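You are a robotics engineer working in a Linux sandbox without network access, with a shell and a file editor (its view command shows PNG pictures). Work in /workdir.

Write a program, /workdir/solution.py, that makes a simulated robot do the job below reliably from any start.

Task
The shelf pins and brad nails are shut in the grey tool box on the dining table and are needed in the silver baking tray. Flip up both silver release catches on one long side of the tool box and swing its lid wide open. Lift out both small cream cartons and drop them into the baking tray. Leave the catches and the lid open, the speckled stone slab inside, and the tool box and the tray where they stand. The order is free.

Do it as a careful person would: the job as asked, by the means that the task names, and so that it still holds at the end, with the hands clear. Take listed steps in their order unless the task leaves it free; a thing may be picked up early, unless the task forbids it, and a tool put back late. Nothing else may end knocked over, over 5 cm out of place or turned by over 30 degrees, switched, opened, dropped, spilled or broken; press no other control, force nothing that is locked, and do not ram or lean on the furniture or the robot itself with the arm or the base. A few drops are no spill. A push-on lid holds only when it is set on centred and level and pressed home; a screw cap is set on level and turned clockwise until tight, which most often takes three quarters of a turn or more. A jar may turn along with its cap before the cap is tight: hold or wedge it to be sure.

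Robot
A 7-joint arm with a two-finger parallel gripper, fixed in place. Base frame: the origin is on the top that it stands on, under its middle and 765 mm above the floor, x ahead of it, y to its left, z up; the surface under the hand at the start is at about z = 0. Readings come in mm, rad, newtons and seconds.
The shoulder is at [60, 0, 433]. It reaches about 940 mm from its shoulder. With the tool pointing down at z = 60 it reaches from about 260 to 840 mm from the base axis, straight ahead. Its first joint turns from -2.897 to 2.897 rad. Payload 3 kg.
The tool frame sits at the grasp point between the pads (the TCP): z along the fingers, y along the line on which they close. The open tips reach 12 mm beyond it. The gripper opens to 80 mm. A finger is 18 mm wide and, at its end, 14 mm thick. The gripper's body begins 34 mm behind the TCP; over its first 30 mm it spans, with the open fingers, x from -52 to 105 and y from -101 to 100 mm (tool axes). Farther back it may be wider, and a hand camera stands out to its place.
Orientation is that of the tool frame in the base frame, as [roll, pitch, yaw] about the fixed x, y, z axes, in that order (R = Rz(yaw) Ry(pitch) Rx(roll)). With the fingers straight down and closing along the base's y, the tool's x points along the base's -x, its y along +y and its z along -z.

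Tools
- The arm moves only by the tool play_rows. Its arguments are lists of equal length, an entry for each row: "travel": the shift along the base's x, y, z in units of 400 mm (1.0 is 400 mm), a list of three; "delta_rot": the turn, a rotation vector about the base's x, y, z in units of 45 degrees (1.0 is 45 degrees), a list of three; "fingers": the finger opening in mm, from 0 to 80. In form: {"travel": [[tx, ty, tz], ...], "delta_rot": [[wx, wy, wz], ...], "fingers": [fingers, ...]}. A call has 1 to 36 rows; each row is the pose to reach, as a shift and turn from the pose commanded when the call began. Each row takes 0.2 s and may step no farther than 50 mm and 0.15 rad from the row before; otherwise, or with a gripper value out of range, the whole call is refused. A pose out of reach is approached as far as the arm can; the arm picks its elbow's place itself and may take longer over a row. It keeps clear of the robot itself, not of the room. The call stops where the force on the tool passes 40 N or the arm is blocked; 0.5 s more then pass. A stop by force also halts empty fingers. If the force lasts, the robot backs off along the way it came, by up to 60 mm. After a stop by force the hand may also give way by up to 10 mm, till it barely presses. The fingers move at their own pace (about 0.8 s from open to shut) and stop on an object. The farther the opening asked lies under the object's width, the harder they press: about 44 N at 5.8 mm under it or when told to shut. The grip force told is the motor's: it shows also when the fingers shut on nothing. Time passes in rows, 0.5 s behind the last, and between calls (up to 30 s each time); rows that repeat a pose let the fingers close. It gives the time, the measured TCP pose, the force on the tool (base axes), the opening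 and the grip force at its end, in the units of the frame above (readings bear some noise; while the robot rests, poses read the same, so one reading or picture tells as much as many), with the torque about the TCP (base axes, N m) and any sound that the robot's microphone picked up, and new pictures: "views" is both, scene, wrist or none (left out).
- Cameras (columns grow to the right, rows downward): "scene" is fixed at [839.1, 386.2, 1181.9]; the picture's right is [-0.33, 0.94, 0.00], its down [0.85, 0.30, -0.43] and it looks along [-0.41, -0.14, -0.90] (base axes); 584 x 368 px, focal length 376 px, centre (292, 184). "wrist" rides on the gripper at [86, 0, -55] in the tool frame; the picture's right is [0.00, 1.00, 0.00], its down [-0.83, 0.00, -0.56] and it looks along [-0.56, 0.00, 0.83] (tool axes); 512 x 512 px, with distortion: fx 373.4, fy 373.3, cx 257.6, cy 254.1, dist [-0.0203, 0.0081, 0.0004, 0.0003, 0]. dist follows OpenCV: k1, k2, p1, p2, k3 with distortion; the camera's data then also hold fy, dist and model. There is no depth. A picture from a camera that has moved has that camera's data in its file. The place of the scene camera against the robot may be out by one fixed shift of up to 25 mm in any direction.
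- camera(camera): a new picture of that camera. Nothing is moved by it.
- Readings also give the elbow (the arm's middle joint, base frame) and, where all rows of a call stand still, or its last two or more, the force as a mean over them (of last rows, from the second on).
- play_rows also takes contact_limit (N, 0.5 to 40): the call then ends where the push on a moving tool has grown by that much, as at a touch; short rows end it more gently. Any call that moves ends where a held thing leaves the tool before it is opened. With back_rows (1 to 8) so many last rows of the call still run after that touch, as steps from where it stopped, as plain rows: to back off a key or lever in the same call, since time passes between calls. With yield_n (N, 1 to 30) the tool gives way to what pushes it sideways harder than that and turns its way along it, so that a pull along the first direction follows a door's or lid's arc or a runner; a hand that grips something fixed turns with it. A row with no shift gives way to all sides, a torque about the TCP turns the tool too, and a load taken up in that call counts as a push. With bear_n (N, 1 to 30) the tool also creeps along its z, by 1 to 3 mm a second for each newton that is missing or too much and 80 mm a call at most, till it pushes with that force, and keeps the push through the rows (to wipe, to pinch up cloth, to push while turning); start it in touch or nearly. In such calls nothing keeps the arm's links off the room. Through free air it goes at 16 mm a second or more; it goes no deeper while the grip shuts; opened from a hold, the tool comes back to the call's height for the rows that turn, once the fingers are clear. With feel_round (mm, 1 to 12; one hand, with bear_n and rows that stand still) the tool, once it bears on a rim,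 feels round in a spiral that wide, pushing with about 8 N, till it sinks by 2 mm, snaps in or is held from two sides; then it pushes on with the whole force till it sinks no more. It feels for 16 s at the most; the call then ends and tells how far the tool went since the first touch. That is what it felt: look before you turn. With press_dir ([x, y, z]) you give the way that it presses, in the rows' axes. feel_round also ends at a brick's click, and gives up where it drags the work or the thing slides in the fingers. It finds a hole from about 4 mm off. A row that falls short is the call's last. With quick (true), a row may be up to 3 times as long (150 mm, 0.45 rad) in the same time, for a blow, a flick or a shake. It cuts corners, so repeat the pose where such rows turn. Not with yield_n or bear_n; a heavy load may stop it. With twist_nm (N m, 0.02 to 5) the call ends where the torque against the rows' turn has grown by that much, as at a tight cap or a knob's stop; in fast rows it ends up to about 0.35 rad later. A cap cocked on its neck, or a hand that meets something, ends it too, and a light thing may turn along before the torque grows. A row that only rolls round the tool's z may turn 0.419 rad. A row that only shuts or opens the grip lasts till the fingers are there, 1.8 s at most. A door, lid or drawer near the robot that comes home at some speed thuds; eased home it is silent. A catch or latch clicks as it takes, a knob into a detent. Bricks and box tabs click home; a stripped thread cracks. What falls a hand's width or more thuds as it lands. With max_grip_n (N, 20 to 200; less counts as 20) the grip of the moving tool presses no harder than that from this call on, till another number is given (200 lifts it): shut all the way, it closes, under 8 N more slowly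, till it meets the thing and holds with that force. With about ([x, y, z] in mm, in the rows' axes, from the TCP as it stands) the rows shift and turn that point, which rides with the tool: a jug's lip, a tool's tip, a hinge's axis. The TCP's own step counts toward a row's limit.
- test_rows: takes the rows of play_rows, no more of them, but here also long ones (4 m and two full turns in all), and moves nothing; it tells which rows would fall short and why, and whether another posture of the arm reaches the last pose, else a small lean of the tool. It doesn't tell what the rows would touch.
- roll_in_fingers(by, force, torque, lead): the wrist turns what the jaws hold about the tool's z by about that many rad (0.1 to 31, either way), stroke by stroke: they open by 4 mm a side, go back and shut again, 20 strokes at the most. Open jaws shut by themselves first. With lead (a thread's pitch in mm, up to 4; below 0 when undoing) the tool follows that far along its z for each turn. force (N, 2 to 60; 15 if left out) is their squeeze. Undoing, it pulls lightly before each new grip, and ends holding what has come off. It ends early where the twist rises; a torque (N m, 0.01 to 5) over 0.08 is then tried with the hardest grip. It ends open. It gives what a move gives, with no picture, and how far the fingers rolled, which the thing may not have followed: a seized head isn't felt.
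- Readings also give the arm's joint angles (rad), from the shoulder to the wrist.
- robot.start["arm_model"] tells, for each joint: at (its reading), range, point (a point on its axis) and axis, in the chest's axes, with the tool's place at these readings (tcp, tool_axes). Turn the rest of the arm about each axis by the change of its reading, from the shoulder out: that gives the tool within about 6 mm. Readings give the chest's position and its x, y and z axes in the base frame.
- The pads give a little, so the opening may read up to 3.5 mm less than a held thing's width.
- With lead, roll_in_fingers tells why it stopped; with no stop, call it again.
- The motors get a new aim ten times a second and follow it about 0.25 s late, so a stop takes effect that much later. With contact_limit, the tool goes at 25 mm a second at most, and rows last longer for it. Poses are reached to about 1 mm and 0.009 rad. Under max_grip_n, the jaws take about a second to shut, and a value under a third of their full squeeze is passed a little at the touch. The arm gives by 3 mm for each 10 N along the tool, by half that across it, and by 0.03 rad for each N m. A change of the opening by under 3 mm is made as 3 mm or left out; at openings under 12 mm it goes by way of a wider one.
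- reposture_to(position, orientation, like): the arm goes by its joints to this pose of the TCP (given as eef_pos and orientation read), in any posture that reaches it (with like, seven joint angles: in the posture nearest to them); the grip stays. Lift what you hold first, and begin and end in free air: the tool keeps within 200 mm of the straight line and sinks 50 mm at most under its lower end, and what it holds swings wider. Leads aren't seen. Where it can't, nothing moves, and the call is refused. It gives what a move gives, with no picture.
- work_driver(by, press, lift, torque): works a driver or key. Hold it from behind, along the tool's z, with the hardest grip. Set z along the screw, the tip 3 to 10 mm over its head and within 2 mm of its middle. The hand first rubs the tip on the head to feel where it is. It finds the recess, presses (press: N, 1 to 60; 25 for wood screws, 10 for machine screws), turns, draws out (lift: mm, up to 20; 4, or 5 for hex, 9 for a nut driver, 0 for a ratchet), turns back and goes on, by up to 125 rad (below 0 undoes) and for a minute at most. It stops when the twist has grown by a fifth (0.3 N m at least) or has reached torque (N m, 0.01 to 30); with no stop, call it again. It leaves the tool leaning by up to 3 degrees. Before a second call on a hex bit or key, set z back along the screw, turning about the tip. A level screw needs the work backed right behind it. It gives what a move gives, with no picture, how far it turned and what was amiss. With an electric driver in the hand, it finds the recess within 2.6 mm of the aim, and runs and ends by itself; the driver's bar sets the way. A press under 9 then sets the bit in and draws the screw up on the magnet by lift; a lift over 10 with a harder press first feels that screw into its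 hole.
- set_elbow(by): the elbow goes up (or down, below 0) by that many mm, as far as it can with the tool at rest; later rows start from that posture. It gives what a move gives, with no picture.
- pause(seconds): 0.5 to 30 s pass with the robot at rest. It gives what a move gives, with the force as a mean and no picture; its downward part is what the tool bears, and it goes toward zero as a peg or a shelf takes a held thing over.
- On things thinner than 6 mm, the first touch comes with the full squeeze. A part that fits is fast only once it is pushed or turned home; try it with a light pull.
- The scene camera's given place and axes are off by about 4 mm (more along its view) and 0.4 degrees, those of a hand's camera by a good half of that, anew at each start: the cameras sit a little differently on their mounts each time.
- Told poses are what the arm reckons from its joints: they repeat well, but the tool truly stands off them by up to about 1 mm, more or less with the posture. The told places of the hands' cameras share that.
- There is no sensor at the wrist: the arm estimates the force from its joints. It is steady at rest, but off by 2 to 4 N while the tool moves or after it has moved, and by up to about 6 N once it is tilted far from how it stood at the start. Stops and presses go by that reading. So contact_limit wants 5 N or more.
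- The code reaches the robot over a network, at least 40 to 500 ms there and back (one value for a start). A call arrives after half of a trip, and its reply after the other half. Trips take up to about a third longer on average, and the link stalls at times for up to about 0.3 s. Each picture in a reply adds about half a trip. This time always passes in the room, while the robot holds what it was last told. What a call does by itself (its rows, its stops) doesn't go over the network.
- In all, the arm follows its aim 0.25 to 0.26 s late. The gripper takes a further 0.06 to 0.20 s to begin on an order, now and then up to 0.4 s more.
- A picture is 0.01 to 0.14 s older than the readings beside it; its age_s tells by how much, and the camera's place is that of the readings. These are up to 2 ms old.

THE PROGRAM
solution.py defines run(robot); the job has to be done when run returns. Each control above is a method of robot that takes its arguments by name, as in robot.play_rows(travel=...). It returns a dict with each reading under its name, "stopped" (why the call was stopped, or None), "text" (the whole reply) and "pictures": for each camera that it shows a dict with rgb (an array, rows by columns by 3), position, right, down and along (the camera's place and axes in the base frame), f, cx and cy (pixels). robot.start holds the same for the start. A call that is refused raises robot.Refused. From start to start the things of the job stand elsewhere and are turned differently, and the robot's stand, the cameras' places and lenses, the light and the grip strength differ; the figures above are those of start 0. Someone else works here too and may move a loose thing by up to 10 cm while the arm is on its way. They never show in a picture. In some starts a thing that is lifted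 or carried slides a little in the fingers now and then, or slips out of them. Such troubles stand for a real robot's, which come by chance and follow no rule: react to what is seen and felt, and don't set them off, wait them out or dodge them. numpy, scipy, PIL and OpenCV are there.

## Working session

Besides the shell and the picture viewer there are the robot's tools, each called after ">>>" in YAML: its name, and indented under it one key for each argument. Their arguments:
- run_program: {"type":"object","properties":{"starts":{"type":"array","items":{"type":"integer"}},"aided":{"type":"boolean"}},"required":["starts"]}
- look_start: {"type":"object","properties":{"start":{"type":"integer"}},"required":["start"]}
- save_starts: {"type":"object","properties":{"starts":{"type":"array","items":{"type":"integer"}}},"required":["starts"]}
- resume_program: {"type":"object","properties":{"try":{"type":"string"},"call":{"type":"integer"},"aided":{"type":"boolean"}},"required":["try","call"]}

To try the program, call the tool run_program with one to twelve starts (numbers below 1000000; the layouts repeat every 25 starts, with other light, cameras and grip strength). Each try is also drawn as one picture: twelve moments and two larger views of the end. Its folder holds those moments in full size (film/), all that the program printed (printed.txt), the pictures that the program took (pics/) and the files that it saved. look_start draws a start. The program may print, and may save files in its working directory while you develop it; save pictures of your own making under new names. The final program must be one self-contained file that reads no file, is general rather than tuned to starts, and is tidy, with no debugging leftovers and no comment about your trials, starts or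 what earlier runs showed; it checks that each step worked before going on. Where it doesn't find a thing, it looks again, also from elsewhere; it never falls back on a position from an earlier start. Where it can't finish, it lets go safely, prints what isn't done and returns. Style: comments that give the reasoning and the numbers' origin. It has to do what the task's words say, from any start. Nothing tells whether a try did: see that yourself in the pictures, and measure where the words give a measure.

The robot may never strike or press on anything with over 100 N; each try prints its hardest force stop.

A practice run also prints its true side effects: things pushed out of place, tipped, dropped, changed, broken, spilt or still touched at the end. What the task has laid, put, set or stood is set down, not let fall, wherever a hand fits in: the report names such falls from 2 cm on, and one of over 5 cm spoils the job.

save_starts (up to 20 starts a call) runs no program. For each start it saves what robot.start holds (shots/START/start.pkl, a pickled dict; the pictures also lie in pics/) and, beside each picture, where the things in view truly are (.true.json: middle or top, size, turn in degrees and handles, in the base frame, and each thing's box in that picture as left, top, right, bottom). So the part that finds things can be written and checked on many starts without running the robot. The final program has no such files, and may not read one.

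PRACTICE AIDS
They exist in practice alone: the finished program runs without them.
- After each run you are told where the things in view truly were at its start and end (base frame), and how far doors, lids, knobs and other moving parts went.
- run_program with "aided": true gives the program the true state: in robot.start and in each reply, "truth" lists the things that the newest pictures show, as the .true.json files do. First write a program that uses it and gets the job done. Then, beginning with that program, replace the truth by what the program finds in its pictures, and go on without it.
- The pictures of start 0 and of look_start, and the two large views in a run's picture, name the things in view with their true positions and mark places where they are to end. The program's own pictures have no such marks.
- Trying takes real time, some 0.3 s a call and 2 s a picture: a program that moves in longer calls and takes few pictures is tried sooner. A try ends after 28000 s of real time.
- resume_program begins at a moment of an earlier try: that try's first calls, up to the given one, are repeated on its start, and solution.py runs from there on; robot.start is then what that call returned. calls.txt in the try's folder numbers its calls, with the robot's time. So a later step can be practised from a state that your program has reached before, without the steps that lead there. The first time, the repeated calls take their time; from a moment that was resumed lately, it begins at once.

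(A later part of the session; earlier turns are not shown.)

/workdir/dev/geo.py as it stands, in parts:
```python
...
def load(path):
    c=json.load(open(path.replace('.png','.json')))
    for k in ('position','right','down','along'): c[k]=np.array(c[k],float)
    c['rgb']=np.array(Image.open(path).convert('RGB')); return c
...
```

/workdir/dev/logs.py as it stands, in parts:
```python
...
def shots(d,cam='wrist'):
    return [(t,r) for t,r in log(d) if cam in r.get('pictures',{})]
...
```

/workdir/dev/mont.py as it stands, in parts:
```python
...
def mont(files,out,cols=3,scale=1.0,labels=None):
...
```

```bash
cd /workdir && cat dev/geo.py dev/mont.py dev/logs.py; for d in runs/009_start6 runs/009_start2; do echo == $d; ls $d; cut -c1-200 $d/printed.txt | head -120; done
```

```text
import json, numpy as np, cv2
from PIL import Image, ImageDraw
def load(path):
    c=json.load(open(path.replace('.png','.json')))
    for k in ('position','right','down','along'): c[k]=np.array(c[k],float)
    c['rgb']=np.array(Image.open(path).convert('RGB')); return c
def KD(c):
    K=np.array([[c['f'],0,c['cx']],[0,c.get('fy',c['f']),c['cy']],[0,0,1.]]); D=np.array(c.get('dist',np.zeros(5)),float); return K,D
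def proj(c,P):
    P=np.atleast_2d(np.asarray(P,float)); M=np.array([c['right'],c['down'],c['along']]); Q=(P-c['position'])@M.T
    K,D=KD(c); return cv2.projectPoints(Q,np.zeros(3),np.zeros(3),K,D)[0][:,0]
def ray(c,uv):
    K,D=KD(c); n=cv2.undistortPoints(np.array(uv,float).reshape(-1,1,2),K,D)[:,0]
    M=np.array([c['right'],c['down'],c['along']]); d=np.c_[n,np.ones(len(n))]@M
    return d/np.linalg.norm(d,axis=1,keepdims=True)
def plane(c,uv,ax,val):
    d=ray(c,uv); t=(val-c['position'][ax])/d[:,ax]; return c['position']+d*t[:,None]
def tri(obs):
    A=np.zeros((3,3));b=np.zeros(3)
    for c,uv in obs:
        d=ray(c,uv)[0]; M=np.eye(3)-np.outer(d,d); A+=M;b+=M@c['position']
    p=np.linalg.solve(A,b); return p.round(1),[float(np.linalg.norm(proj(c,p)[0]-uv).round(1)) for c,uv in obs]
def crop(c,x0,y0,x1,y1,s,g=0.55,grid=10):
    im=(255*(c['rgb'][y0:y1,x0:x1]/255.)**g).astype(np.uint8)
    im=Image.fromarray(im).resize(((x1-x0)*s,(y1-y0)*s),Image.BICUBIC); d=ImageDraw.Draw(im)
    for x in range(-(-x0//grid)*grid,x1,grid):
        d.line([((x-x0+.5)*s,0),((x-x0+.5)*s,6)],fill=(255,255,0)); 
        if x%(2*grid)==0: d.text(((x-x0)*s-6,8),str(x),fill=(255,255,0))
    for y in range(-(-y0//grid)*grid,y1,grid):
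        d.line([(0,(y-y0+.5)*s),(6,(y-y0+.5)*s)],fill=(255,255,0))
        if y%(2*grid)==0: d.text((8,(y-y0)*s-3),str(y),fill=(255,255,0))
    return np.array(im)
import sys
from PIL import Image,ImageDraw
def mont(files,out,cols=3,scale=1.0,labels=None):
    ims=[Image.open(f).convert('RGB') if isinstance(f,str) else Image.fromarray(f) for f in files]
    w=int(max(i.width for i in ims)*scale);h=int(max(i.height for i in ims)*scale)
    rows=(len(ims)+cols-1)//cols
    W=Image.new('RGB',(w*cols,h*rows))
    for k,im in enumerate(ims):
        im=im.resize((int(im.width*scale),int(im.height*scale)),Image.LANCZOS)
        lab=labels[k] if labels else ('/'.join(files[k].split('/')[-3::2]) if isinstance(files[k],str) else str(k))
        ImageDraw.Draw(im).text((4,4),lab,fill=(255,60,60))
        W.paste(im,((k%cols)*w,(k//cols)*h))
    W.save(out)
if __name__=='__main__':
    mont(sys.argv[4:],sys.argv[1],int(sys.argv[2]),float(sys.argv[3]))
import pickle, glob, numpy as np
def log(d): return pickle.load(open(d+'/log.pkl','rb'))
def shots(d,cam='wrist'):
    return [(t,r) for t,r in log(d) if cam in r.get('pictures',{})]
def truth(r): return {t['name']:t for t in r.get('truth',[])}
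== runs/009_start6
calls.txt
film
film.png
log.pkl
pics
printed.txt
solution.py
top t=2.2 p=[440.7, 150.4, 479.9] F=[-0.9, -1.4, 2.8] gap=80.0 gf=0.1 q=[0.321, -0.155, -0.017, 2.079, 0.138, 1.682, 0.286]  
front t=7.0 p=[537.0, 150.5, 360.3] F=[-1.4, 0.0, -0.2] gap=80.0 gf=0.1 q=[0.449, -0.077, -0.122, 2.37, -0.131, 0.794, -2.1]  
front t=8.8 p=[561.1, 150.2, 329.4] F=[0.0, -0.3, -1.7] gap=80.0 gf=0.0 q=[0.435, 0.061, -0.143, 2.278, 0.012, 0.805, -2.861]  
hover_catch t=10.7 p=[535.9, 38.1, 205.3] F=[-0.6, -1.2, 2.0] gap=62.1 gf=0.0 q=[0.316, 0.353, -0.244, 2.208, 0.138, 0.946, -3.17]  
None t=11.8 p=[531.5, 38.1, 159.5] F=[-0.5, -0.6, 1.4] gap=62.1 gf=0.1 q=[0.295, 0.447, -0.216, 2.217, 0.166, 0.846, -3.189]  
down t=13.3 p=[529.2, 38.1, 140.0] F=[-1.8, 0.1, 1.0] gap=62.1 gf=0.1 q=[0.284, 0.49, -0.201, 2.213, 0.178, 0.806, -3.197]  
pinch t=16.1 p=[529.2, 37.6, 140.1] F=[-0.3, 0.1, 1.9] gap=40.0 gf=19.3 q=[0.284, 0.49, -0.202, 2.213, 0.178, 0.805, -3.197]  
arc t=18.2 p=[549.0, 37.7, 129.1] F=[-3.7, -0.5, 0.7] gap=40.0 gf=19.2 q=[0.269, 0.555, -0.192, 2.131, 0.18, 0.827, -3.199]  
arc t=20.2 p=[564.0, 37.8, 107.2] F=[0.4, 1.1, 3.1] gap=40.0 gf=19.4 q=[0.276, 0.637, -0.201, 2.061, 0.208, 0.817, -3.218]  
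arc t=22.2 p=[563.5, 37.9, 81.4] F=[4.4, 1.2, 0.8] gap=40.0 gf=19.6 q=[0.26, 0.698, -0.18, 2.042, 0.216, 0.771, -3.224]  
release t=24.1 p=[563.5, 37.9, 81.1] F=[-0.4, 1.1, 0.1] gap=61.8 gf=0.0 q=[0.258, 0.7, -0.18, 2.039, 0.216, 0.777, -3.224]  ['heard: click']
front t=26.7 p=[560.6, 149.8, 329.4] F=[0.2, -0.1, -0.1] gap=80.0 gf=0.1 q=[0.415, 0.059, -0.126, 2.279, 0.016, 0.803, -2.864]  
    {'left catch': 99.9, 'right catch': 0.0, 'lid': -0.0} [411. 150.   0.] [333. 510.   0.]
hover_catch t=28.6 p=[535.7, 261.8, 204.4] F=[0.8, 0.7, -0.1] gap=61.8 gf=0.1 q=[0.513, 0.478, -0.054, 1.986, 0.209, 1.002, -2.822]  
None t=29.7 p=[531.5, 261.5, 160.4] F=[-0.4, 0.6, 1.3] gap=61.8 gf=0.2 q=[0.503, 0.56, -0.037, 1.991, 0.22, 0.916, -2.834]  
down t=31.2 p=[529.4, 262.0, 140.0] F=[-0.7, -0.4, 0.2] gap=61.8 gf=0.0 q=[0.497, 0.6, -0.028, 1.99, 0.223, 0.876, -2.838]  
pinch t=34.0 p=[529.3, 261.7, 140.0] F=[-0.9, -0.7, 0.9] gap=40.0 gf=19.7 q=[0.497, 0.6, -0.028, 1.991, 0.223, 0.876, -2.838]  
arc t=36.1 p=[548.7, 261.9, 129.2] F=[-2.3, -1.2, 1.5] gap=40.0 gf=19.4 q=[0.501, 0.663, -0.049, 1.908, 0.232, 0.904, -2.859]  
arc t=38.1 p=[563.5, 261.9, 106.1] F=[1.1, 0.1, 2.8] gap=40.0 gf=19.6 q=[0.485, 0.742, -0.044, 1.84, 0.229, 0.892, -2.864]  
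arc t=40.1 p=[563.2, 262.0, 81.5] F=[6.7, 0.2, 1.1] gap=40.0 gf=19.9 q=[0.478, 0.796, -0.033, 1.819, 0.229, 0.857, -2.869]  
release t=42.0 p=[563.1, 262.0, 81.2] F=[0.2, -0.1, 1.5] gap=62.1 gf=0.1 q=[0.476, 0.798, -0.031, 1.813, 0.229, 0.862, -2.869]  ['heard: click']
front t=44.6 p=[561.0, 150.0, 330.0] F=[-0.6, 0.0, -0.9] gap=80.0 gf=0.1 q=[0.436, 0.058, -0.145, 2.279, 0.009, 0.801, -2.855]  
    {'left catch': 100.0, 'right catch': 99.9, 'lid': -0.0} [411. 150.   0.] [333. 510.   0.]
hover_lip t=46.3 p=[532.6, 150.3, 204.8] F=[-1.1, -0.8, 0.2] gap=80.0 gf=0.1 q=[0.391, 0.452, -0.129, 2.035, 0.194, 1.14, -3.007]  
None t=47.4 p=[529.1, 149.8, 160.4] F=[-2.1, 0.3, 0.7] gap=80.0 gf=0.1 q=[0.379, 0.536, -0.11, 2.04, 0.206, 1.052, -3.021]  
down t=49.0 p=[526.9, 150.1, 137.9] F=[-0.3, -1.0, 2.2] gap=80.0 gf=0.0 q=[0.372, 0.581, -0.099, 2.037, 0.213, 1.009, -3.026]  
pinch t=51.0 p=[526.8, 150.0, 137.9] F=[-0.9, -0.5, 2.4] gap=69.8 gf=31.8 q=[0.372, 0.581, -0.099, 2.037, 0.211, 1.009, -3.026]  
lid t=52.2 p=[525.7, 150.2, 152.2] F=[2.0, -1.4, -2.5] gap=69.8 gf=32.4 q=[0.372, 0.543, -0.099, 2.056, 0.204, 1.019, -3.016]  
lid t=54.5 p=[493.7, 149.8, 244.2] F=[0.2, -0.3, -1.2] gap=69.8 gf=32.1 q=[0.405, 0.281, -0.122, 2.18, 0.176, 1.155, -2.972]  
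lid t=56.9 p=[411.9, 149.9, 319.2] F=[-1.2, 0.4, -2.9] gap=69.8 gf=32.4 q=[0.426, -0.061, -0.094, 2.412, 0.155, 1.255, -2.89]  
lid t=59.0 p=[341.3, 150.1, 341.1] F=[-1.3, -0.3, -3.2] gap=69.8 gf=31.5 q=[0.449, -0.297, -0.059, 2.601, 0.171, 1.293, -2.829]  
lid t=60.6 p=[285.7, 150.0, 341.3] F=[0.4, -0.9, -3.2] gap=69.8 gf=32.3 q=[0.476, -0.463, -0.028, 2.749, 0.202, 1.304, -2.784]  
lid t=61.9 p=[260.0, 150.3, 336.5] F=[-0.3, -1.0, -2.0] gap=69.8 gf=32.1 q=[0.496, -0.538, -0.01, 2.822, 0.222, 1.3, -2.763]  
release t=63.5 p=[260.0, 150.3, 336.4] F=[0.1, 0.3, 1.3] gap=80.0 gf=0.0 q=[0.496, -0.536, -0.01, 2.822, 0.222, 1.3, -2.763]  
top t=68.3 p=[441.1, 149.9, 460.4] F=[-1.0, -0.3, -0.9] gap=80.0 gf=0.0 q=[0.148, -0.41, 0.26, 2.395, -0.051, 1.22, -1.101]  
top t=71.5 p=[441.1, 150.1, 479.8] F=[-0.9, -1.0, 2.1] gap=80.0 gf=0.0 q=[-0.058, -0.161, 0.337, 2.073, 0.178, 1.695, 0.243]  
    {'left catch': 100.0, 'right catch': 100.0, 'lid': 105.0} [411. 150.   0.] [333. 510.   0.]
tray t=74.3 p=[261.7, 378.0, 419.9] F=[-2.0, -1.0, 0.3] gap=80.0 gf=0.1 q=[0.337, -0.347, 0.696, 2.356, 0.222, 1.208, -0.19]  
None t=77.0 p=[450.7, 148.8, 399.6] F=[-0.8, -1.6, 0.7] gap=80.0 gf=0.1 q=[-0.072, -0.14, 0.372, 2.258, 0.161, 1.391, 0.23]  
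inside t=78.6 p=[440.6, 149.8, 279.8] F=[-1.7, 0.1, 2.1] gap=80.0 gf=0.1 q=[-0.054, 0.031, 0.384, 2.419, 0.124, 1.063, 0.253]  
{'name': 'shelf pin box', 'centre': [411.0, 220.0, 54.0], 'size': [100.0, 65.0, 60.0], 'yaw': 0.0, 'tilt': 0, 'foot_top_z': [24.0, 84.0]}
hover_carton t=80.1 p=[414.2, 220.1, 190.1] F=[-0.7, -1.1, 0.4] gap=80.0 gf=0.0 q=[0.054, 0.271, 0.431, 2.431, 0.087, 0.808, 0.422]  
last_look t=81.8 p=[413.9, 219.8, 112.3] F=[-0.9, 0.0, 0.8] gap=80.0 gf=0.1 q=[0.073, 0.499, 0.387, 2.395, -0.033, 0.634, 0.482]  
down t=84.0 p=[414.1, 219.9, 74.7] F=[-1.0, 0.1, 0.6] gap=80.0 gf=0.1 q=[0.11, 0.607, 0.342, 2.356, -0.072, 0.562, 0.497]  
grip t=86.0 p=[414.1, 220.0, 74.8] F=[-1.2, -0.5, 1.8] gap=63.7 gf=31.9 q=[0.106, 0.607, 0.344, 2.358, -0.07, 0.56, 0.494]  
lifted t=88.5 p=[413.5, 219.9, 215.0] F=[-1.4, -1.1, -2.0] gap=63.7 gf=32.2 q=[0.012, 0.204, 0.476, 2.436, 0.113, 0.867, 0.408]  
spot 13.940006640597039 Pose(p=array([453.97388414, 535.79378521,  53.        ]), heading=np.float64(3.1066860685499065), lean=np.float64(0.3839724354387525)) 73.66297919699579 648.0985748183577 (np.f
over_tray t=92.5 p=[453.9, 535.9, 214.5] F=[-1.4, 0.1, -1.8] gap=63.7 gf=32.1 q=[0.489, 0.817, 0.48, 1.501, -0.047, 1.127, 0.93]  
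None t=95.0 p=[453.8, 535.5, 87.9] F=[-1.9, -1.4, -2.2] gap=63.7 gf=32.5 q=[0.548, 1.052, 0.412, 1.421, -0.086, 0.974, 0.897]  
set t=97.3 p=[453.4, 535.3, 54.7] F=[-0.9, 0.4, 0.5] gap=63.7 gf=31.6 q=[0.565, 1.126, 0.394, 1.375, -0.091, 0.946, 0.887] stopped in row 5: the force on the tool changed by as much as was asked; the 
release t=98.7 p=[453.8, 535.7, 54.7] F=[-1.5, -0.2, 1.1] gap=79.7 gf=0.0 q=[0.565, 1.126, 0.394, 1.372, -0.091, 0.948, 0.887]  
above_placed t=100.6 p=[453.5, 535.8, 230.3] F=[-1.1, -1.9, 0.1] gap=79.7 gf=0.1 q=[0.506, 0.785, 0.457, 1.499, -0.017, 1.155, 0.923]  
None t=102.3 p=[408.3, 481.5, 399.6] F=[-2.0, -0.8, 0.0] gap=79.7 gf=0.1 q=[0.382, 0.351, 0.536, 1.723, 0.136, 1.346, 0.901]  
tray t=104.9 p=[262.7, 378.5, 419.9] F=[-0.3, -0.6, 0.6] gap=79.7 gf=0.2 q=[0.414, -0.321, 0.625, 2.354, 0.183, 1.204, -0.155]  
    {'left catch': 100.0, 'right catch': 100.0, 'lid': 105.0} [411. 150.   0.] [333. 510.   0.]
None t=108.2 p=[451.2, 150.6, 399.7] F=[-0.6, -1.0, 0.0] gap=79.7 gf=0.0 q=[0.014, -0.136, 0.293, 2.26, 0.15, 1.384, 0.246]  
inside t=110.6 p=[441.5, 150.0, 280.0] F=[-0.4, -0.4, 0.6] gap=79.7 gf=0.1 q=[0.026, 0.031, 0.304, 2.417, 0.126, 1.061, 0.253]  
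{'name': 'brad nail box', 'centre': [411.0, 81.0, 54.0], 'size': [100.0, 65.0, 60.0], 'yaw': 0.0, 'tilt': 0, 'foot_top_z': [24.0, 84.0]}
hover_carton t=112.1 p=[414.6, 81.2, 190.2] F=[0.9, -0.9, 1.0] gap=79.7 gf=0.1 q=[-0.035, 0.152, 0.229, 2.581, 0.052, 0.791, 0.157]  
last_look t=113.8 p=[414.3, 81.8, 112.0] F=[-1.3, -0.2, 0.6] gap=79.7 gf=0.0 q=[-0.01, 0.394, 0.19, 2.541, -0.016, 0.59, 0.197]  
down t=116.0 p=[414.5, 81.1, 74.8] F=[0.7, 0.3, -0.3] gap=79.7 gf=0.1 q=[0.009, 0.515, 0.162, 2.503, -0.042, 0.51, 0.209]  
grip t=118.1 p=[414.5, 81.1, 74.9] F=[0.6, 0.3, 0.4] gap=63.7 gf=31.9 q=[0.009, 0.515, 0.162, 2.503, -0.042, 0.511, 0.209]  
lifted t=120.5 p=[414.2, 81.2, 215.4] F=[-1.0, -0.4, -1.6] gap=63.7 gf=32.0 q=[-0.031, 0.079, 0.229, 2.581, 0.072, 0.862, 0.147]  
spot 36.49197017339887 Pose(p=array([234.63139465, 558.46253689,  53.        ]), heading=np.float64(4.6774823953448035), lean=np.float64(0.3839724354387525)) 73.42049714953777 598.9543419829392 (np.fl
over_tray t=126.8 p=[234.6, 558.9, 214.9] F=[-0.8, -0.6, -2.5] gap=63.7 gf=31.6 q=[0.761, 0.71, 0.623, 1.723, -0.483, 1.264, 0.063]  
None t=129.1 p=[235.0, 559.0, 88.1] F=[-0.5, 0.7, -0.8] gap=63.7 gf=32.1 q=[0.829, 0.955, 0.532, 1.653, -0.607, 1.107, 0.12]  
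set t=131.4 p=[235.0, 559.1, 55.0] F=[-1.0, 0.0, -1.9] gap=63.7 gf=32.3 q=[0.853, 1.025, 0.501, 1.614, -0.628, 1.072, 0.127] stopped in row 5: the force on the tool changed by as much as was asked; th
release t=132.8 p=[235.0, 559.1, 55.0] F=[-1.0, 0.0, -1.4] gap=79.7 gf=0.1 q=[0.853, 1.025, 0.501, 1.613, -0.628, 1.072, 0.127]  
above_placed t=134.7 p=[234.9, 559.0, 230.4] F=[-1.0, -0.2, 0.3] gap=79.7 gf=0.1 q=[0.759, 0.682, 0.628, 1.723, -0.471, 1.286, 0.052]  
None t=136.4 p=[211.2, 502.4, 399.8] F=[-1.4, 0.9, -0.3] gap=79.7 gf=0.1 q=[0.611, 0.25, 0.759, 1.861, -0.229, 1.487, -0.082]  
tray t=138.0 p=[262.7, 377.3, 419.9] F=[-1.0, -0.6, 0.2] gap=79.7 gf=0.0 q=[0.403, -0.333, 0.632, 2.363, 0.199, 1.197, -0.168]  
    {'left catch': 100.0, 'right catch': 100.0, 'lid': 105.0} [411. 150.   0.] [333. 510.   0.]
{'shelf pin box': {'name': 'shelf pin box', 'centre': [451.0, 536.0, 34.0], 'size': [100.0, 65.0, 60.0], 'yaw': -2.0, 'tilt': 0, 'foot_top_z': [4.0, 64.0]}, 'brad nail box': {'name': 'brad nail box', 
== runs/009_start2
calls.txt
film
film.png
log.pkl
pics
printed.txt
solution.py
top t=2.6 p=[519.5, 198.1, 479.8] F=[-0.2, 2.1, -0.2] gap=80.0 gf=0.0 q=[0.716, 0.136, -0.401, 1.744, 0.194, 1.744, 0.288]  
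front t=7.6 p=[616.5, 197.6, 359.8] F=[1.2, 1.9, 1.8] gap=80.0 gf=0.0 q=[0.648, 0.183, -0.298, 2.049, -0.035, 0.864, -2.136]  
front t=9.5 p=[639.9, 198.1, 330.1] F=[-1.3, 1.7, -0.1] gap=80.0 gf=0.1 q=[0.51, 0.304, -0.194, 1.941, 0.08, 0.901, -2.869]  
hover_catch t=11.5 p=[615.0, 85.2, 205.1] F=[-0.7, 1.3, 0.6] gap=62.1 gf=0.1 q=[0.337, 0.55, -0.216, 1.876, 0.18, 1.084, -3.124]  
None t=12.7 p=[611.0, 85.8, 160.0] F=[-0.6, 0.7, -1.0] gap=62.1 gf=0.1 q=[0.321, 0.627, -0.19, 1.883, 0.194, 0.998, -3.133]  
down t=14.3 p=[607.8, 85.3, 139.8] F=[0.9, 1.5, 0.8] gap=62.1 gf=0.1 q=[0.339, 0.663, -0.206, 1.887, 0.218, 0.963, -3.15]  
pinch t=17.2 p=[607.8, 85.5, 139.9] F=[1.8, 1.1, 0.7] gap=40.0 gf=20.6 q=[0.339, 0.663, -0.206, 1.887, 0.218, 0.963, -3.15]  
arc t=19.4 p=[627.7, 85.4, 129.2] F=[-4.8, -2.4, 0.7] gap=40.0 gf=20.9 q=[0.318, 0.733, -0.195, 1.789, 0.218, 0.995, -3.147]  
arc t=21.5 p=[642.4, 86.0, 106.5] F=[-1.1, 1.2, 2.4] gap=40.0 gf=20.7 q=[0.298, 0.815, -0.182, 1.707, 0.22, 0.993, -3.147]  
arc t=23.7 p=[642.1, 85.9, 81.8] F=[5.4, 0.7, 0.4] gap=40.0 gf=21.2 q=[0.288, 0.864, -0.168, 1.689, 0.222, 0.955, -3.149]  
release t=25.6 p=[642.0, 85.9, 81.6] F=[1.2, 2.6, -0.5] gap=61.8 gf=0.0 q=[0.288, 0.867, -0.168, 1.686, 0.222, 0.96, -3.147]  ['heard: click']
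front t=28.3 p=[639.7, 198.6, 330.3] F=[-1.0, 0.9, 2.2] gap=80.0 gf=0.0 q=[0.487, 0.304, -0.166, 1.939, 0.063, 0.904, -2.859]  
    {'left catch': 99.9, 'right catch': 0.0, 'lid': -0.0} [490. 198.   0.] [410. 737.   0.]
hover_catch t=30.3 p=[614.5, 310.0, 204.6] F=[0.6, 2.0, 0.6] gap=61.8 gf=0.0 q=[0.52, 0.721, -0.063, 1.566, 0.211, 1.18, -2.793]  
None t=31.5 p=[610.7, 310.5, 160.2] F=[-0.3, -0.3, 0.2] gap=61.8 gf=0.0 q=[0.511, 0.789, -0.047, 1.573, 0.213, 1.103, -2.8]  
down t=33.0 p=[608.1, 309.8, 139.7] F=[0.4, 0.2, 1.4] gap=61.8 gf=0.0 q=[0.529, 0.822, -0.065, 1.574, 0.234, 1.072, -2.813]  
pinch t=36.0 p=[608.0, 309.9, 139.8] F=[0.2, -0.1, 1.5] gap=40.0 gf=20.5 q=[0.529, 0.822, -0.065, 1.574, 0.234, 1.07, -2.813]  
arc t=38.1 p=[628.0, 310.0, 129.2] F=[-0.8, 1.4, 2.2] gap=40.0 gf=20.6 q=[0.508, 0.899, -0.061, 1.457, 0.227, 1.119, -2.813]  
arc t=40.2 p=[642.1, 310.0, 106.5] F=[-2.3, 1.1, 2.1] gap=40.0 gf=21.0 q=[0.492, 0.986, -0.054, 1.36, 0.22, 1.129, -2.815]  
arc t=42.3 p=[642.1, 309.8, 81.1] F=[5.1, 2.3, 1.0] gap=40.0 gf=21.2 q=[0.487, 1.037, -0.047, 1.335, 0.216, 1.098, -2.815]  
release t=44.3 p=[642.1, 309.8, 80.8] F=[-0.1, 2.1, 0.6] gap=61.8 gf=0.0 q=[0.487, 1.04, -0.045, 1.33, 0.218, 1.103, -2.815]  ['heard: click']
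front t=47.0 p=[639.1, 197.8, 330.5] F=[0.3, 1.2, 0.0] gap=80.0 gf=0.0 q=[0.466, 0.3, -0.145, 1.943, 0.054, 0.901, -2.847]  
    {'left catch': 100.0, 'right catch': 99.9, 'lid': -0.0} [490. 198.   0.] [410. 737.   0.]
hover_lip t=48.8 p=[611.7, 198.0, 204.9] F=[0.2, 1.0, 0.0] gap=80.0 gf=0.0 q=[0.384, 0.679, -0.099, 1.639, 0.208, 1.306, -2.955]  
None t=50.1 p=[607.6, 197.9, 159.7] F=[2.6, 1.4, -1.3] gap=80.0 gf=0.1 q=[0.374, 0.749, -0.082, 1.648, 0.209, 1.227, -2.962]  
down t=51.7 p=[605.8, 198.2, 137.9] F=[-2.7, 2.5, -0.2] gap=80.0 gf=0.0 q=[0.391, 0.787, -0.099, 1.644, 0.23, 1.194, -2.978]  
pinch t=54.2 p=[605.9, 198.0, 137.9] F=[-2.9, 3.0, 0.4] gap=69.9 gf=24.6 q=[0.391, 0.787, -0.099, 1.646, 0.229, 1.192, -2.978]  
lid t=55.5 p=[604.9, 198.0, 151.9] F=[1.7, 3.0, -2.2] gap=69.9 gf=25.0 q=[0.393, 0.754, -0.099, 1.663, 0.222, 1.201, -2.969]  
lid t=58.0 p=[573.2, 197.9, 243.8] F=[1.5, 2.4, -2.7] gap=69.9 gf=24.7 q=[0.398, 0.508, -0.086, 1.817, 0.192, 1.286, -2.929]  
lid t=60.5 p=[490.9, 198.0, 319.1] F=[1.4, 2.4, -1.3] gap=69.9 gf=24.4 q=[0.421, 0.185, -0.058, 2.094, 0.182, 1.325, -2.866]  
lid t=62.8 p=[420.0, 197.9, 341.6] F=[1.0, 1.8, 2.2] gap=69.9 gf=24.4 q=[0.443, -0.028, -0.024, 2.307, 0.197, 1.314, -2.819]  
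lid t=64.5 p=[364.3, 197.7, 342.0] F=[-1.1, -0.7, 2.8] gap=69.9 gf=25.4 q=[0.466, -0.173, 0.005, 2.475, 0.223, 1.285, -2.784]  
lid t=65.9 p=[338.6, 197.9, 337.0] F=[1.0, 2.9, 0.3] gap=69.9 gf=25.0 q=[0.529, -0.234, -0.03, 2.553, 0.23, 1.26, -2.759]  
release t=67.6 p=[338.5, 197.9, 336.9] F=[1.2, 1.8, -1.1] gap=80.0 gf=0.0 q=[0.529, -0.227, -0.03, 2.548, 0.232, 1.267, -2.759]  
top t=72.4 p=[519.7, 198.0, 460.8] F=[-0.2, 2.0, 0.7] gap=80.0 gf=0.1 q=[0.374, -0.113, 0.084, 2.11, -0.15, 1.234, -0.995]  
top t=75.7 p=[520.0, 198.1, 479.7] F=[-1.1, 2.8, 0.0] gap=80.0 gf=0.2 q=[0.3, 0.124, 0.042, 1.747, 0.152, 1.731, 0.326]  
    {'left catch': 100.0, 'right catch': 100.0, 'lid': 105.0} [490. 198.   0.] [410. 737.   0.]
tray t=79.2 p=[345.7, 601.8, 419.2] F=[0.7, 0.7, -1.3] gap=80.0 gf=0.2 q=[0.803, 0.508, 0.428, 1.405, -0.199, 1.415, 0.112]  
None t=82.5 p=[529.8, 197.3, 400.1] F=[-0.6, 1.2, 1.6] gap=80.0 gf=0.0 q=[0.279, 0.133, 0.073, 1.939, 0.122, 1.433, 0.314]  
inside t=84.2 p=[519.7, 197.8, 280.4] F=[0.8, 2.9, 0.0] gap=80.0 gf=0.1 q=[0.284, 0.26, 0.08, 2.098, 0.122, 1.148, 0.293]  
{'name': 'shelf pin box', 'centre': [490.0, 267.0, 54.0], 'size': [100.0, 65.0, 60.0], 'yaw': 0.0, 'tilt': 0, 'foot_top_z': [24.0, 84.0]}
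hover_carton t=85.9 p=[492.7, 267.1, 190.0] F=[0.0, 0.2, -0.8] gap=80.0 gf=0.0 q=[0.412, 0.443, 0.093, 2.101, 0.171, 0.948, 0.374]  
last_look t=87.7 p=[492.6, 267.1, 112.2] F=[-0.4, 1.1, 2.0] gap=80.0 gf=0.0 q=[0.414, 0.621, 0.093, 2.065, 0.171, 0.806, 0.354]  
MOVED shelf pin box [490. 267.   0.] [492. 211.   0.]
inside t=89.7 p=[519.9, 197.6, 280.2] F=[-0.1, 2.3, 0.2] gap=80.0 gf=0.0 q=[0.318, 0.26, 0.045, 2.098, 0.131, 1.148, 0.286]  
{'name': 'shelf pin box', 'centre': [492.0, 211.0, 54.0], 'size': [100.0, 65.0, 60.0], 'yaw': -5.0, 'tilt': 0, 'foot_top_z': [24.0, 84.0]}
None t=92.4 p=[486.8, 199.1, 112.4] F=[-0.2, 0.3, 1.1] gap=2.6 gf=0.0 q=[0.325, 0.55, 0.066, 2.203, 0.202, 0.744, 0.298]  
touch t=94.0 p=[487.3, 199.1, 98.6] F=[0.4, -0.1, 2.1] gap=0.0 gf=31.7 q=[0.323, 0.586, 0.068, 2.19, 0.202, 0.719, 0.295] stopped in row 3: the force on the tool changed by as much as was asked; the c
press t=95.4 p=[487.6, 199.5, 98.4] F=[0.6, 0.8, 6.4] gap=0.0 gf=32.7 q=[0.325, 0.588, 0.066, 2.185, 0.202, 0.726, 0.297]  
drag t=97.3 p=[489.5, 214.5, 98.2] F=[-0.1, -4.8, 8.5] gap=0.0 gf=31.7 q=[0.342, 0.602, 0.073, 2.157, 0.204, 0.737, 0.325]  
None t=98.4 p=[488.1, 217.1, 155.5] F=[-0.1, 1.1, 1.2] gap=0.0 gf=31.2 q=[0.342, 0.461, 0.077, 2.196, 0.197, 0.838, 0.344]  
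inside t=100.2 p=[519.7, 197.7, 279.8] F=[0.7, 0.9, -0.4] gap=80.0 gf=0.1 q=[0.305, 0.26, 0.058, 2.098, 0.133, 1.147, 0.293]  
{'name': 'shelf pin box', 'centre': [494.0, 226.0, 54.0], 'size': [100.0, 65.0, 60.0], 'yaw': -5.0, 'tilt': 0, 'foot_top_z': [24.0, 84.0]}
hover_carton t=101.8 p=[496.1, 226.1, 189.9] F=[-1.1, 0.6, 0.0] gap=80.0 gf=0.0 q=[0.34, 0.407, 0.086, 2.164, 0.188, 0.923, 0.368]  
last_look t=103.7 p=[496.4, 225.7, 111.5] F=[1.5, 1.8, 0.2] gap=80.0 gf=0.1 q=[0.342, 0.59, 0.087, 2.128, 0.194, 0.778, 0.346]  
down t=106.1 p=[496.6, 225.9, 74.6] F=[0.8, 1.5, 0.1] gap=80.0 gf=0.1 q=[0.342, 0.684, 0.087, 2.091, 0.194, 0.721, 0.335]  
grip t=108.6 p=[496.6, 225.7, 74.8] F=[1.1, 0.9, -0.5] gap=63.5 gf=32.5 q=[0.344, 0.684, 0.086, 2.091, 0.192, 0.723, 0.339]  
lifted t=111.3 p=[496.5, 225.5, 214.7] F=[1.2, 1.4, -0.4] gap=63.5 gf=31.5 q=[0.333, 0.353, 0.091, 2.168, 0.183, 0.972, 0.379]  
spot 70.07369919888214 Pose(p=array([289.02611586, 711.20621479,  53.        ]), heading=np.float64(-0.03490658503988659), lean=np.float64(0.3839724354387525)) 84.16908190294296 670.0570003056348 (np.
over_tray t=116.3 p=[412.2, 563.8, 214.7] F=[1.7, 0.4, -2.1] gap=63.5 gf=32.1 q=[0.824, 0.878, 0.312, 1.292, -0.33, 1.403, -0.093]  
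over_tray t=120.0 p=[288.7, 711.6, 215.0] F=[-1.8, -0.2, 0.1] gap=63.5 gf=31.7 q=[1.002, 0.915, 0.464, 1.349, -0.894, 1.035, -1.304]  
None t=122.4 p=[288.3, 711.6, 88.3] F=[-2.2, 0.9, 1.9] gap=63.5 gf=32.7 q=[1.065, 1.155, 0.377, 1.225, -0.965, 0.911, -1.234]  
set t=124.8 p=[289.5, 711.5, 55.3] F=[-2.0, 1.4, -0.9] gap=63.5 gf=31.9 q=[1.084, 1.236, 0.358, 1.157, -0.972, 0.892, -1.232] stopped in row 5: the force on the tool changed by as much as was asked; t
release t=126.3 p=[289.0, 711.4, 55.0] F=[-1.9, 1.7, 2.2] gap=79.5 gf=0.1 q=[1.084, 1.234, 0.356, 1.161, -0.974, 0.89, -1.227]  
above_placed t=128.2 p=[288.2, 710.9, 229.7] F=[-1.3, -0.1, 0.8] gap=79.5 gf=0.0 q=[1.011, 0.885, 0.452, 1.358, -0.866, 1.044, -1.323]  
None t=130.1 p=[259.7, 640.0, 398.8] F=[0.4, -0.6, 2.1] gap=79.5 gf=0.1 q=[0.862, 0.428, 0.585, 1.674, -0.682, 1.147, -1.405]  
tray t=134.2 p=[345.0, 601.8, 419.7] F=[0.6, 1.0, -0.7] gap=79.5 gf=0.0 q=[0.853, 0.49, 0.356, 1.419, -0.161, 1.396, 0.091]  
    {'left catch': 100.0, 'right catch': 100.0, 'lid': 105.0} [490. 198.   0.] [410. 737.   0.]
None t=138.4 p=[528.7, 198.7, 399.7] F=[-1.3, 1.1, -0.8] gap=79.5 gf=0.1 q=[0.347, 0.129, 0.005, 1.946, 0.129, 1.429, 0.307]  
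inside t=140.9 p=[519.1, 197.7, 279.7] F=[-0.4, 2.0, -0.8] gap=79.5 gf=0.1 q=[0.347, 0.258, 0.016, 2.103, 0.141, 1.143, 0.278]  
{'name': 'brad nail box', 'centre': [490.0, 128.0, 54.0], 'size': [100.0, 65.0, 60.0], 'yaw': 0.0, 'tilt': 0, 'foot_top_z': [24.0, 84.0]}
hover_carton t=142.5 p=[492.4, 127.6, 190.2] F=[-0.5, 0.4, 0.7] gap=79.5 gf=0.1 q=[0.281, 0.328, -0.023, 2.29, 0.133, 0.899, 0.154]  
last_look t=144.4 p=[492.2, 128.1, 111.7] F=[0.4, -0.1, 0.7] gap=79.5 gf=0.1 q=[0.274, 0.524, -0.009, 2.253, 0.152, 0.74, 0.131]  
down t=146.7 p=[491.7, 127.8, 74.7] F=[1.6, 2.1, 0.3] gap=79.5 gf=0.1 q=[0.269, 0.623, -0.002, 2.218, 0.159, 0.675, 0.12]  
grip t=149.4 p=[491.8, 127.7, 75.0] F=[1.5, 1.4, 1.5] gap=63.5 gf=32.6 q=[0.271, 0.621, -0.003, 2.218, 0.157, 0.677, 0.124]  
lifted t=152.0 p=[491.9, 127.8, 215.1] F=[-0.7, 2.3, -1.1] gap=63.5 gf=32.9 q=[0.274, 0.271, -0.017, 2.292, 0.12, 0.955, 0.166]  
Traceback (most recent call last):
  File "solution.py", line 121, in run
    try: job(robot, A)
         ~~~^^^^^^^^^^
  File "solution.py", line 203, in job
    cost, q, g = spots(B, tray_now(), [np.array(known()[n]['centre']) for n in placed], 2-k)
                 ~~~~~^^^^^^^^^^^^^^^^^^^^^^^^^^^^^^^^^^^^^^^^^^^^^^^^^^^^^^^^^^^^^^^^^^^^^^
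  File "solution.py", line 113, in spots
    if left < 2: return out[0]
                        ~~~^^^
IndexError: list index out of range
```

```bash
cd /workdir/dev && python -c "
from logs import *; from mont import mont
ims=[];labs=[]
for d in ('009_start1','009_start3','008_start0'):
    S=shots('../runs/'+d)
    seen=set()
    for t,r in S:
        k=t
        if t=='top' and 'top' in seen: k='top2'
        if k in seen or k in ('hover_carton','lifted','slipped'): continue
        seen.add(k)
        if k in ('top','front','hover_lip','top2','inside'):
            ims.append(r['pictures']['wrist']['rgb']);labs.append(d+' '+k)
mont(ims,'../v/a.png',5,0.75,labs)
print([t for t,r in S]); print({k:(v if k!='rgb' else v.shape) for k,v in r['pictures']['wrist'].items()})
"
```

```text
['start', 'top', 'front', 'hover_catch', 'front', 'hover_catch', 'front', 'hover_lip', 'top', 'tray', 'inside', 'hover_carton', 'lifted', 'over_tray', 'above_placed', 'tray', 'inside', 'hover_carton', 'lifted', 'over_tray', 'above_placed', 'tray']
{'position': array([387.8, 429. , 484. ]), 'right': array([-0.797 ,  0.6039,  0.0032]), 'down': array([0.5428, 0.7141, 0.4421]), 'along': array([ 0.2647,  0.3542, -0.897 ]), 'f': 373.4, 'cx': 257.6, 'cy': 254.1, 'fy': 373.3, 'dist': array([-0.0203,  0.0081,  0.0004,  0.0003,  0.    ]), 'model': 'radial', 'age_s': 0.05, 'rgb': (512, 512, 3)}
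```

View /workdir/v/a.png

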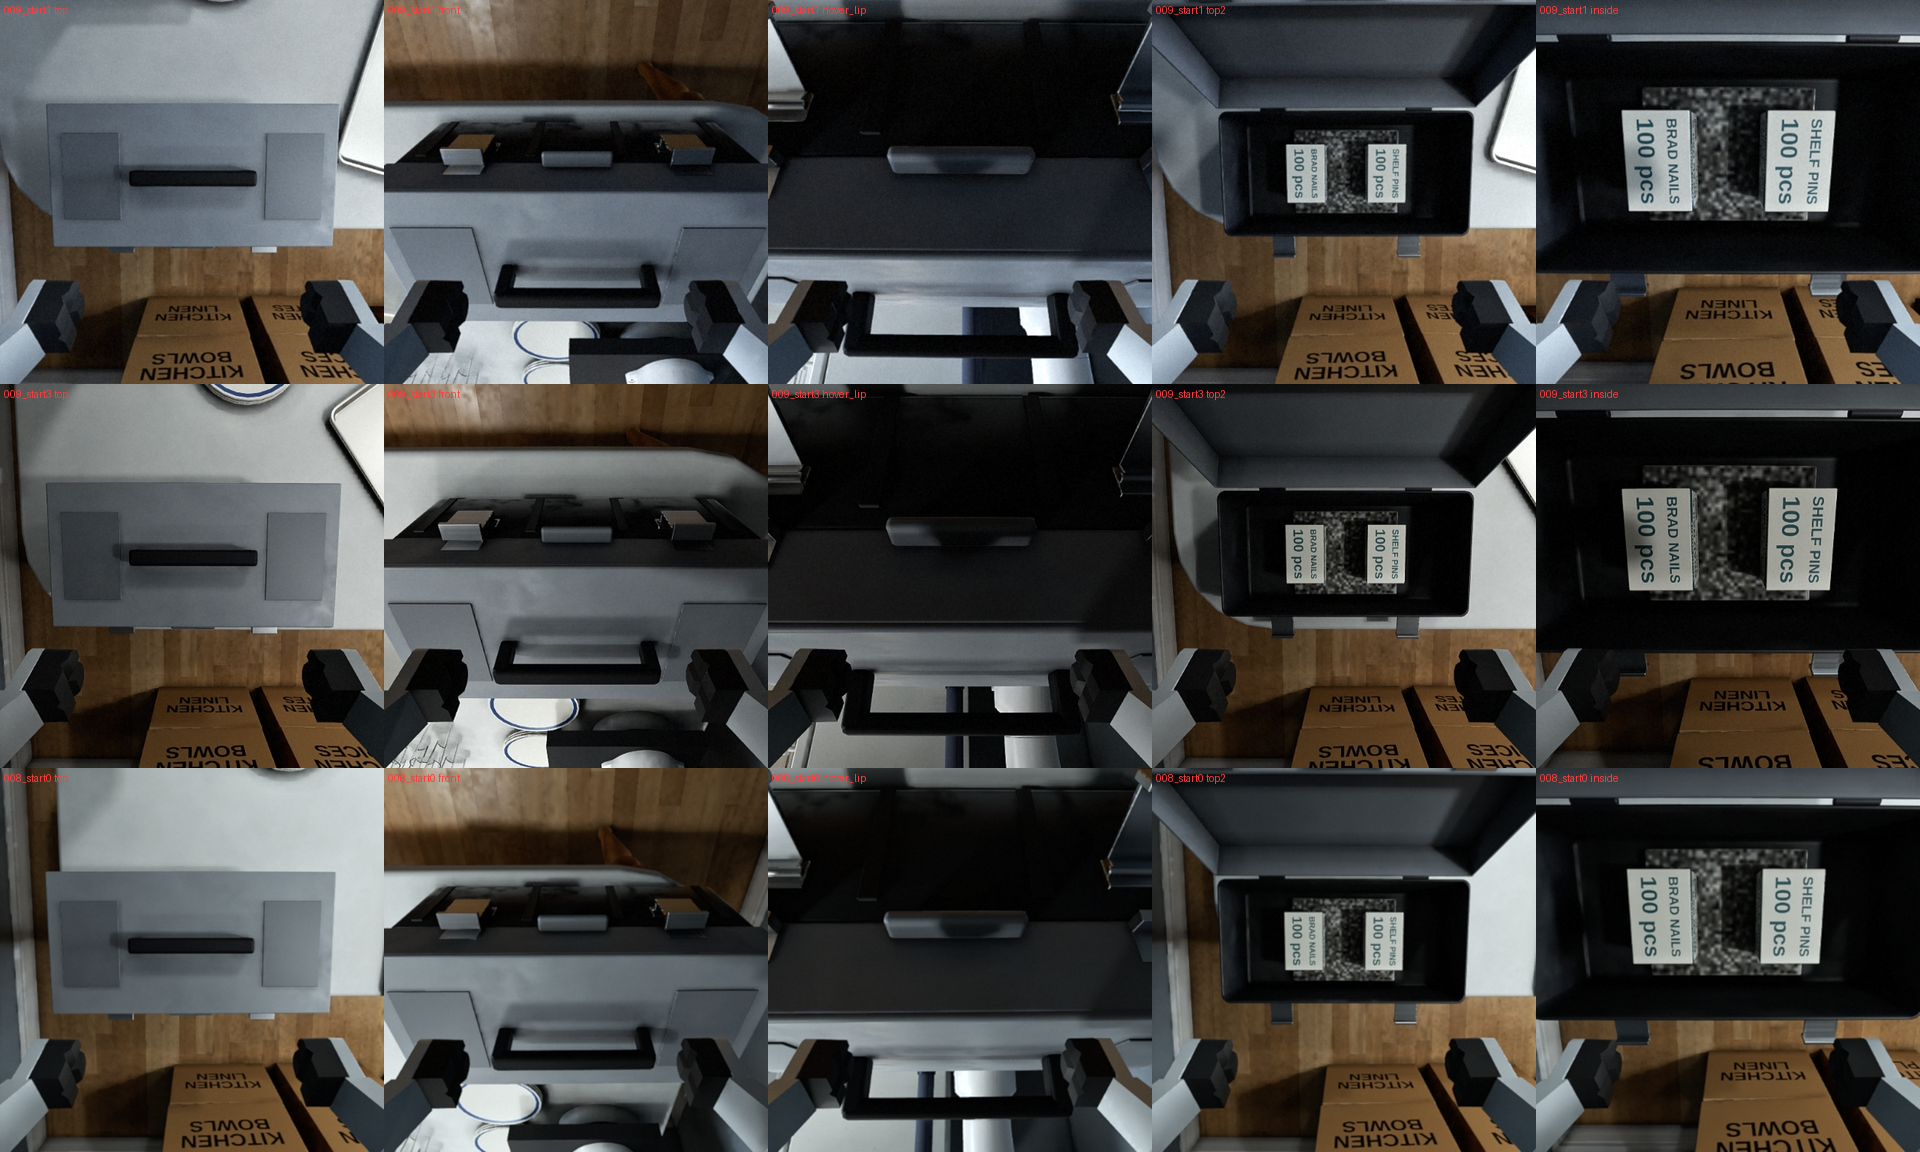

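```bash
cd /workdir/dev && python -c "
import pickle
from mont import mont
ims=[];labs=[]
for s in range(25):
    r=pickle.load(open(f'../shots/{s}/start.pkl','rb'))
    ims.append(r['pictures']['scene']['rgb']);labs.append(str(s))
mont(ims,'../v/a.png',5,0.68,labs)
print(r.keys()); print({k:(v if k!='rgb' else v.shape) for k,v in r['pictures']['scene'].items()})
"; ls ../shots/3/pics; cat ../shots/3/pics/000_scene.true.json | tr -d ' \n' | cut -c1-1800
```

```text
dict_keys(['stopped', 'text', 't', 'eef_pos', 'orientation', 'force', 'torque', 'finger_gap', 'finger_force', 'joint angles', 'elbow', 'chest position', 'chest axes', 'pictures', 'arm_model'])
{'position': array([ 502.6,  285.5, 1292.3]), 'right': array([-0.2794,  0.9602,  0.    ]), 'down': array([ 0.9526,  0.2772, -0.1256]), 'along': array([-0.1206, -0.0351, -0.9921]), 'f': 458.9, 'cx': 292.0, 'cy': 184.0, 'age_s': 0.023, 'rgb': (368, 584, 3)}
000_scene.json
000_scene.png
000_scene.true.json
000_wrist.json
000_wrist.png
000_wrist.true.json
{"time_s":0.0,"things":[{"name":"toolboxleftcatch","centre":[662.0,38.0,115.0],"handles":[[665.0,38.0,131.0]],"moves":"turns","axis":[0.0,1.0,0.0],"pivot":[653.0,38.0,91.0],"now":0.0,"shut_open":[0.0,100.0],"box":[188,283,209,294]},{"name":"toolboxrightcatch","centre":[662.0,262.0,115.0],"handles":[[665.0,262.0,131.0]],"moves":"turns","axis":[0.0,1.0,0.0],"pivot":[653.0,262.0,91.0],"now":0.0,"shut_open":[0.0,100.0],"box":[279,276,296,286]},{"name":"toolboxlid","centre":[551.0,150.0,170.0],"handles":[[659.0,150.0,133.0]],"moves":"turns","axis":[0.0,-1.0,0.0],"pivot":[447.0,150.0,125.0],"now":-0.0,"shut_open":[0.0,105.0],"box":[153,190,324,288]},{"name":"bakingtray","centre":[365.0,619.0,9.0],"size":[390.0,270.0,18.0],"yaw":36.0,"tilt":0,"foot_top_z":[0.0,18.0],"box":[328,86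,486,243]}]}
```

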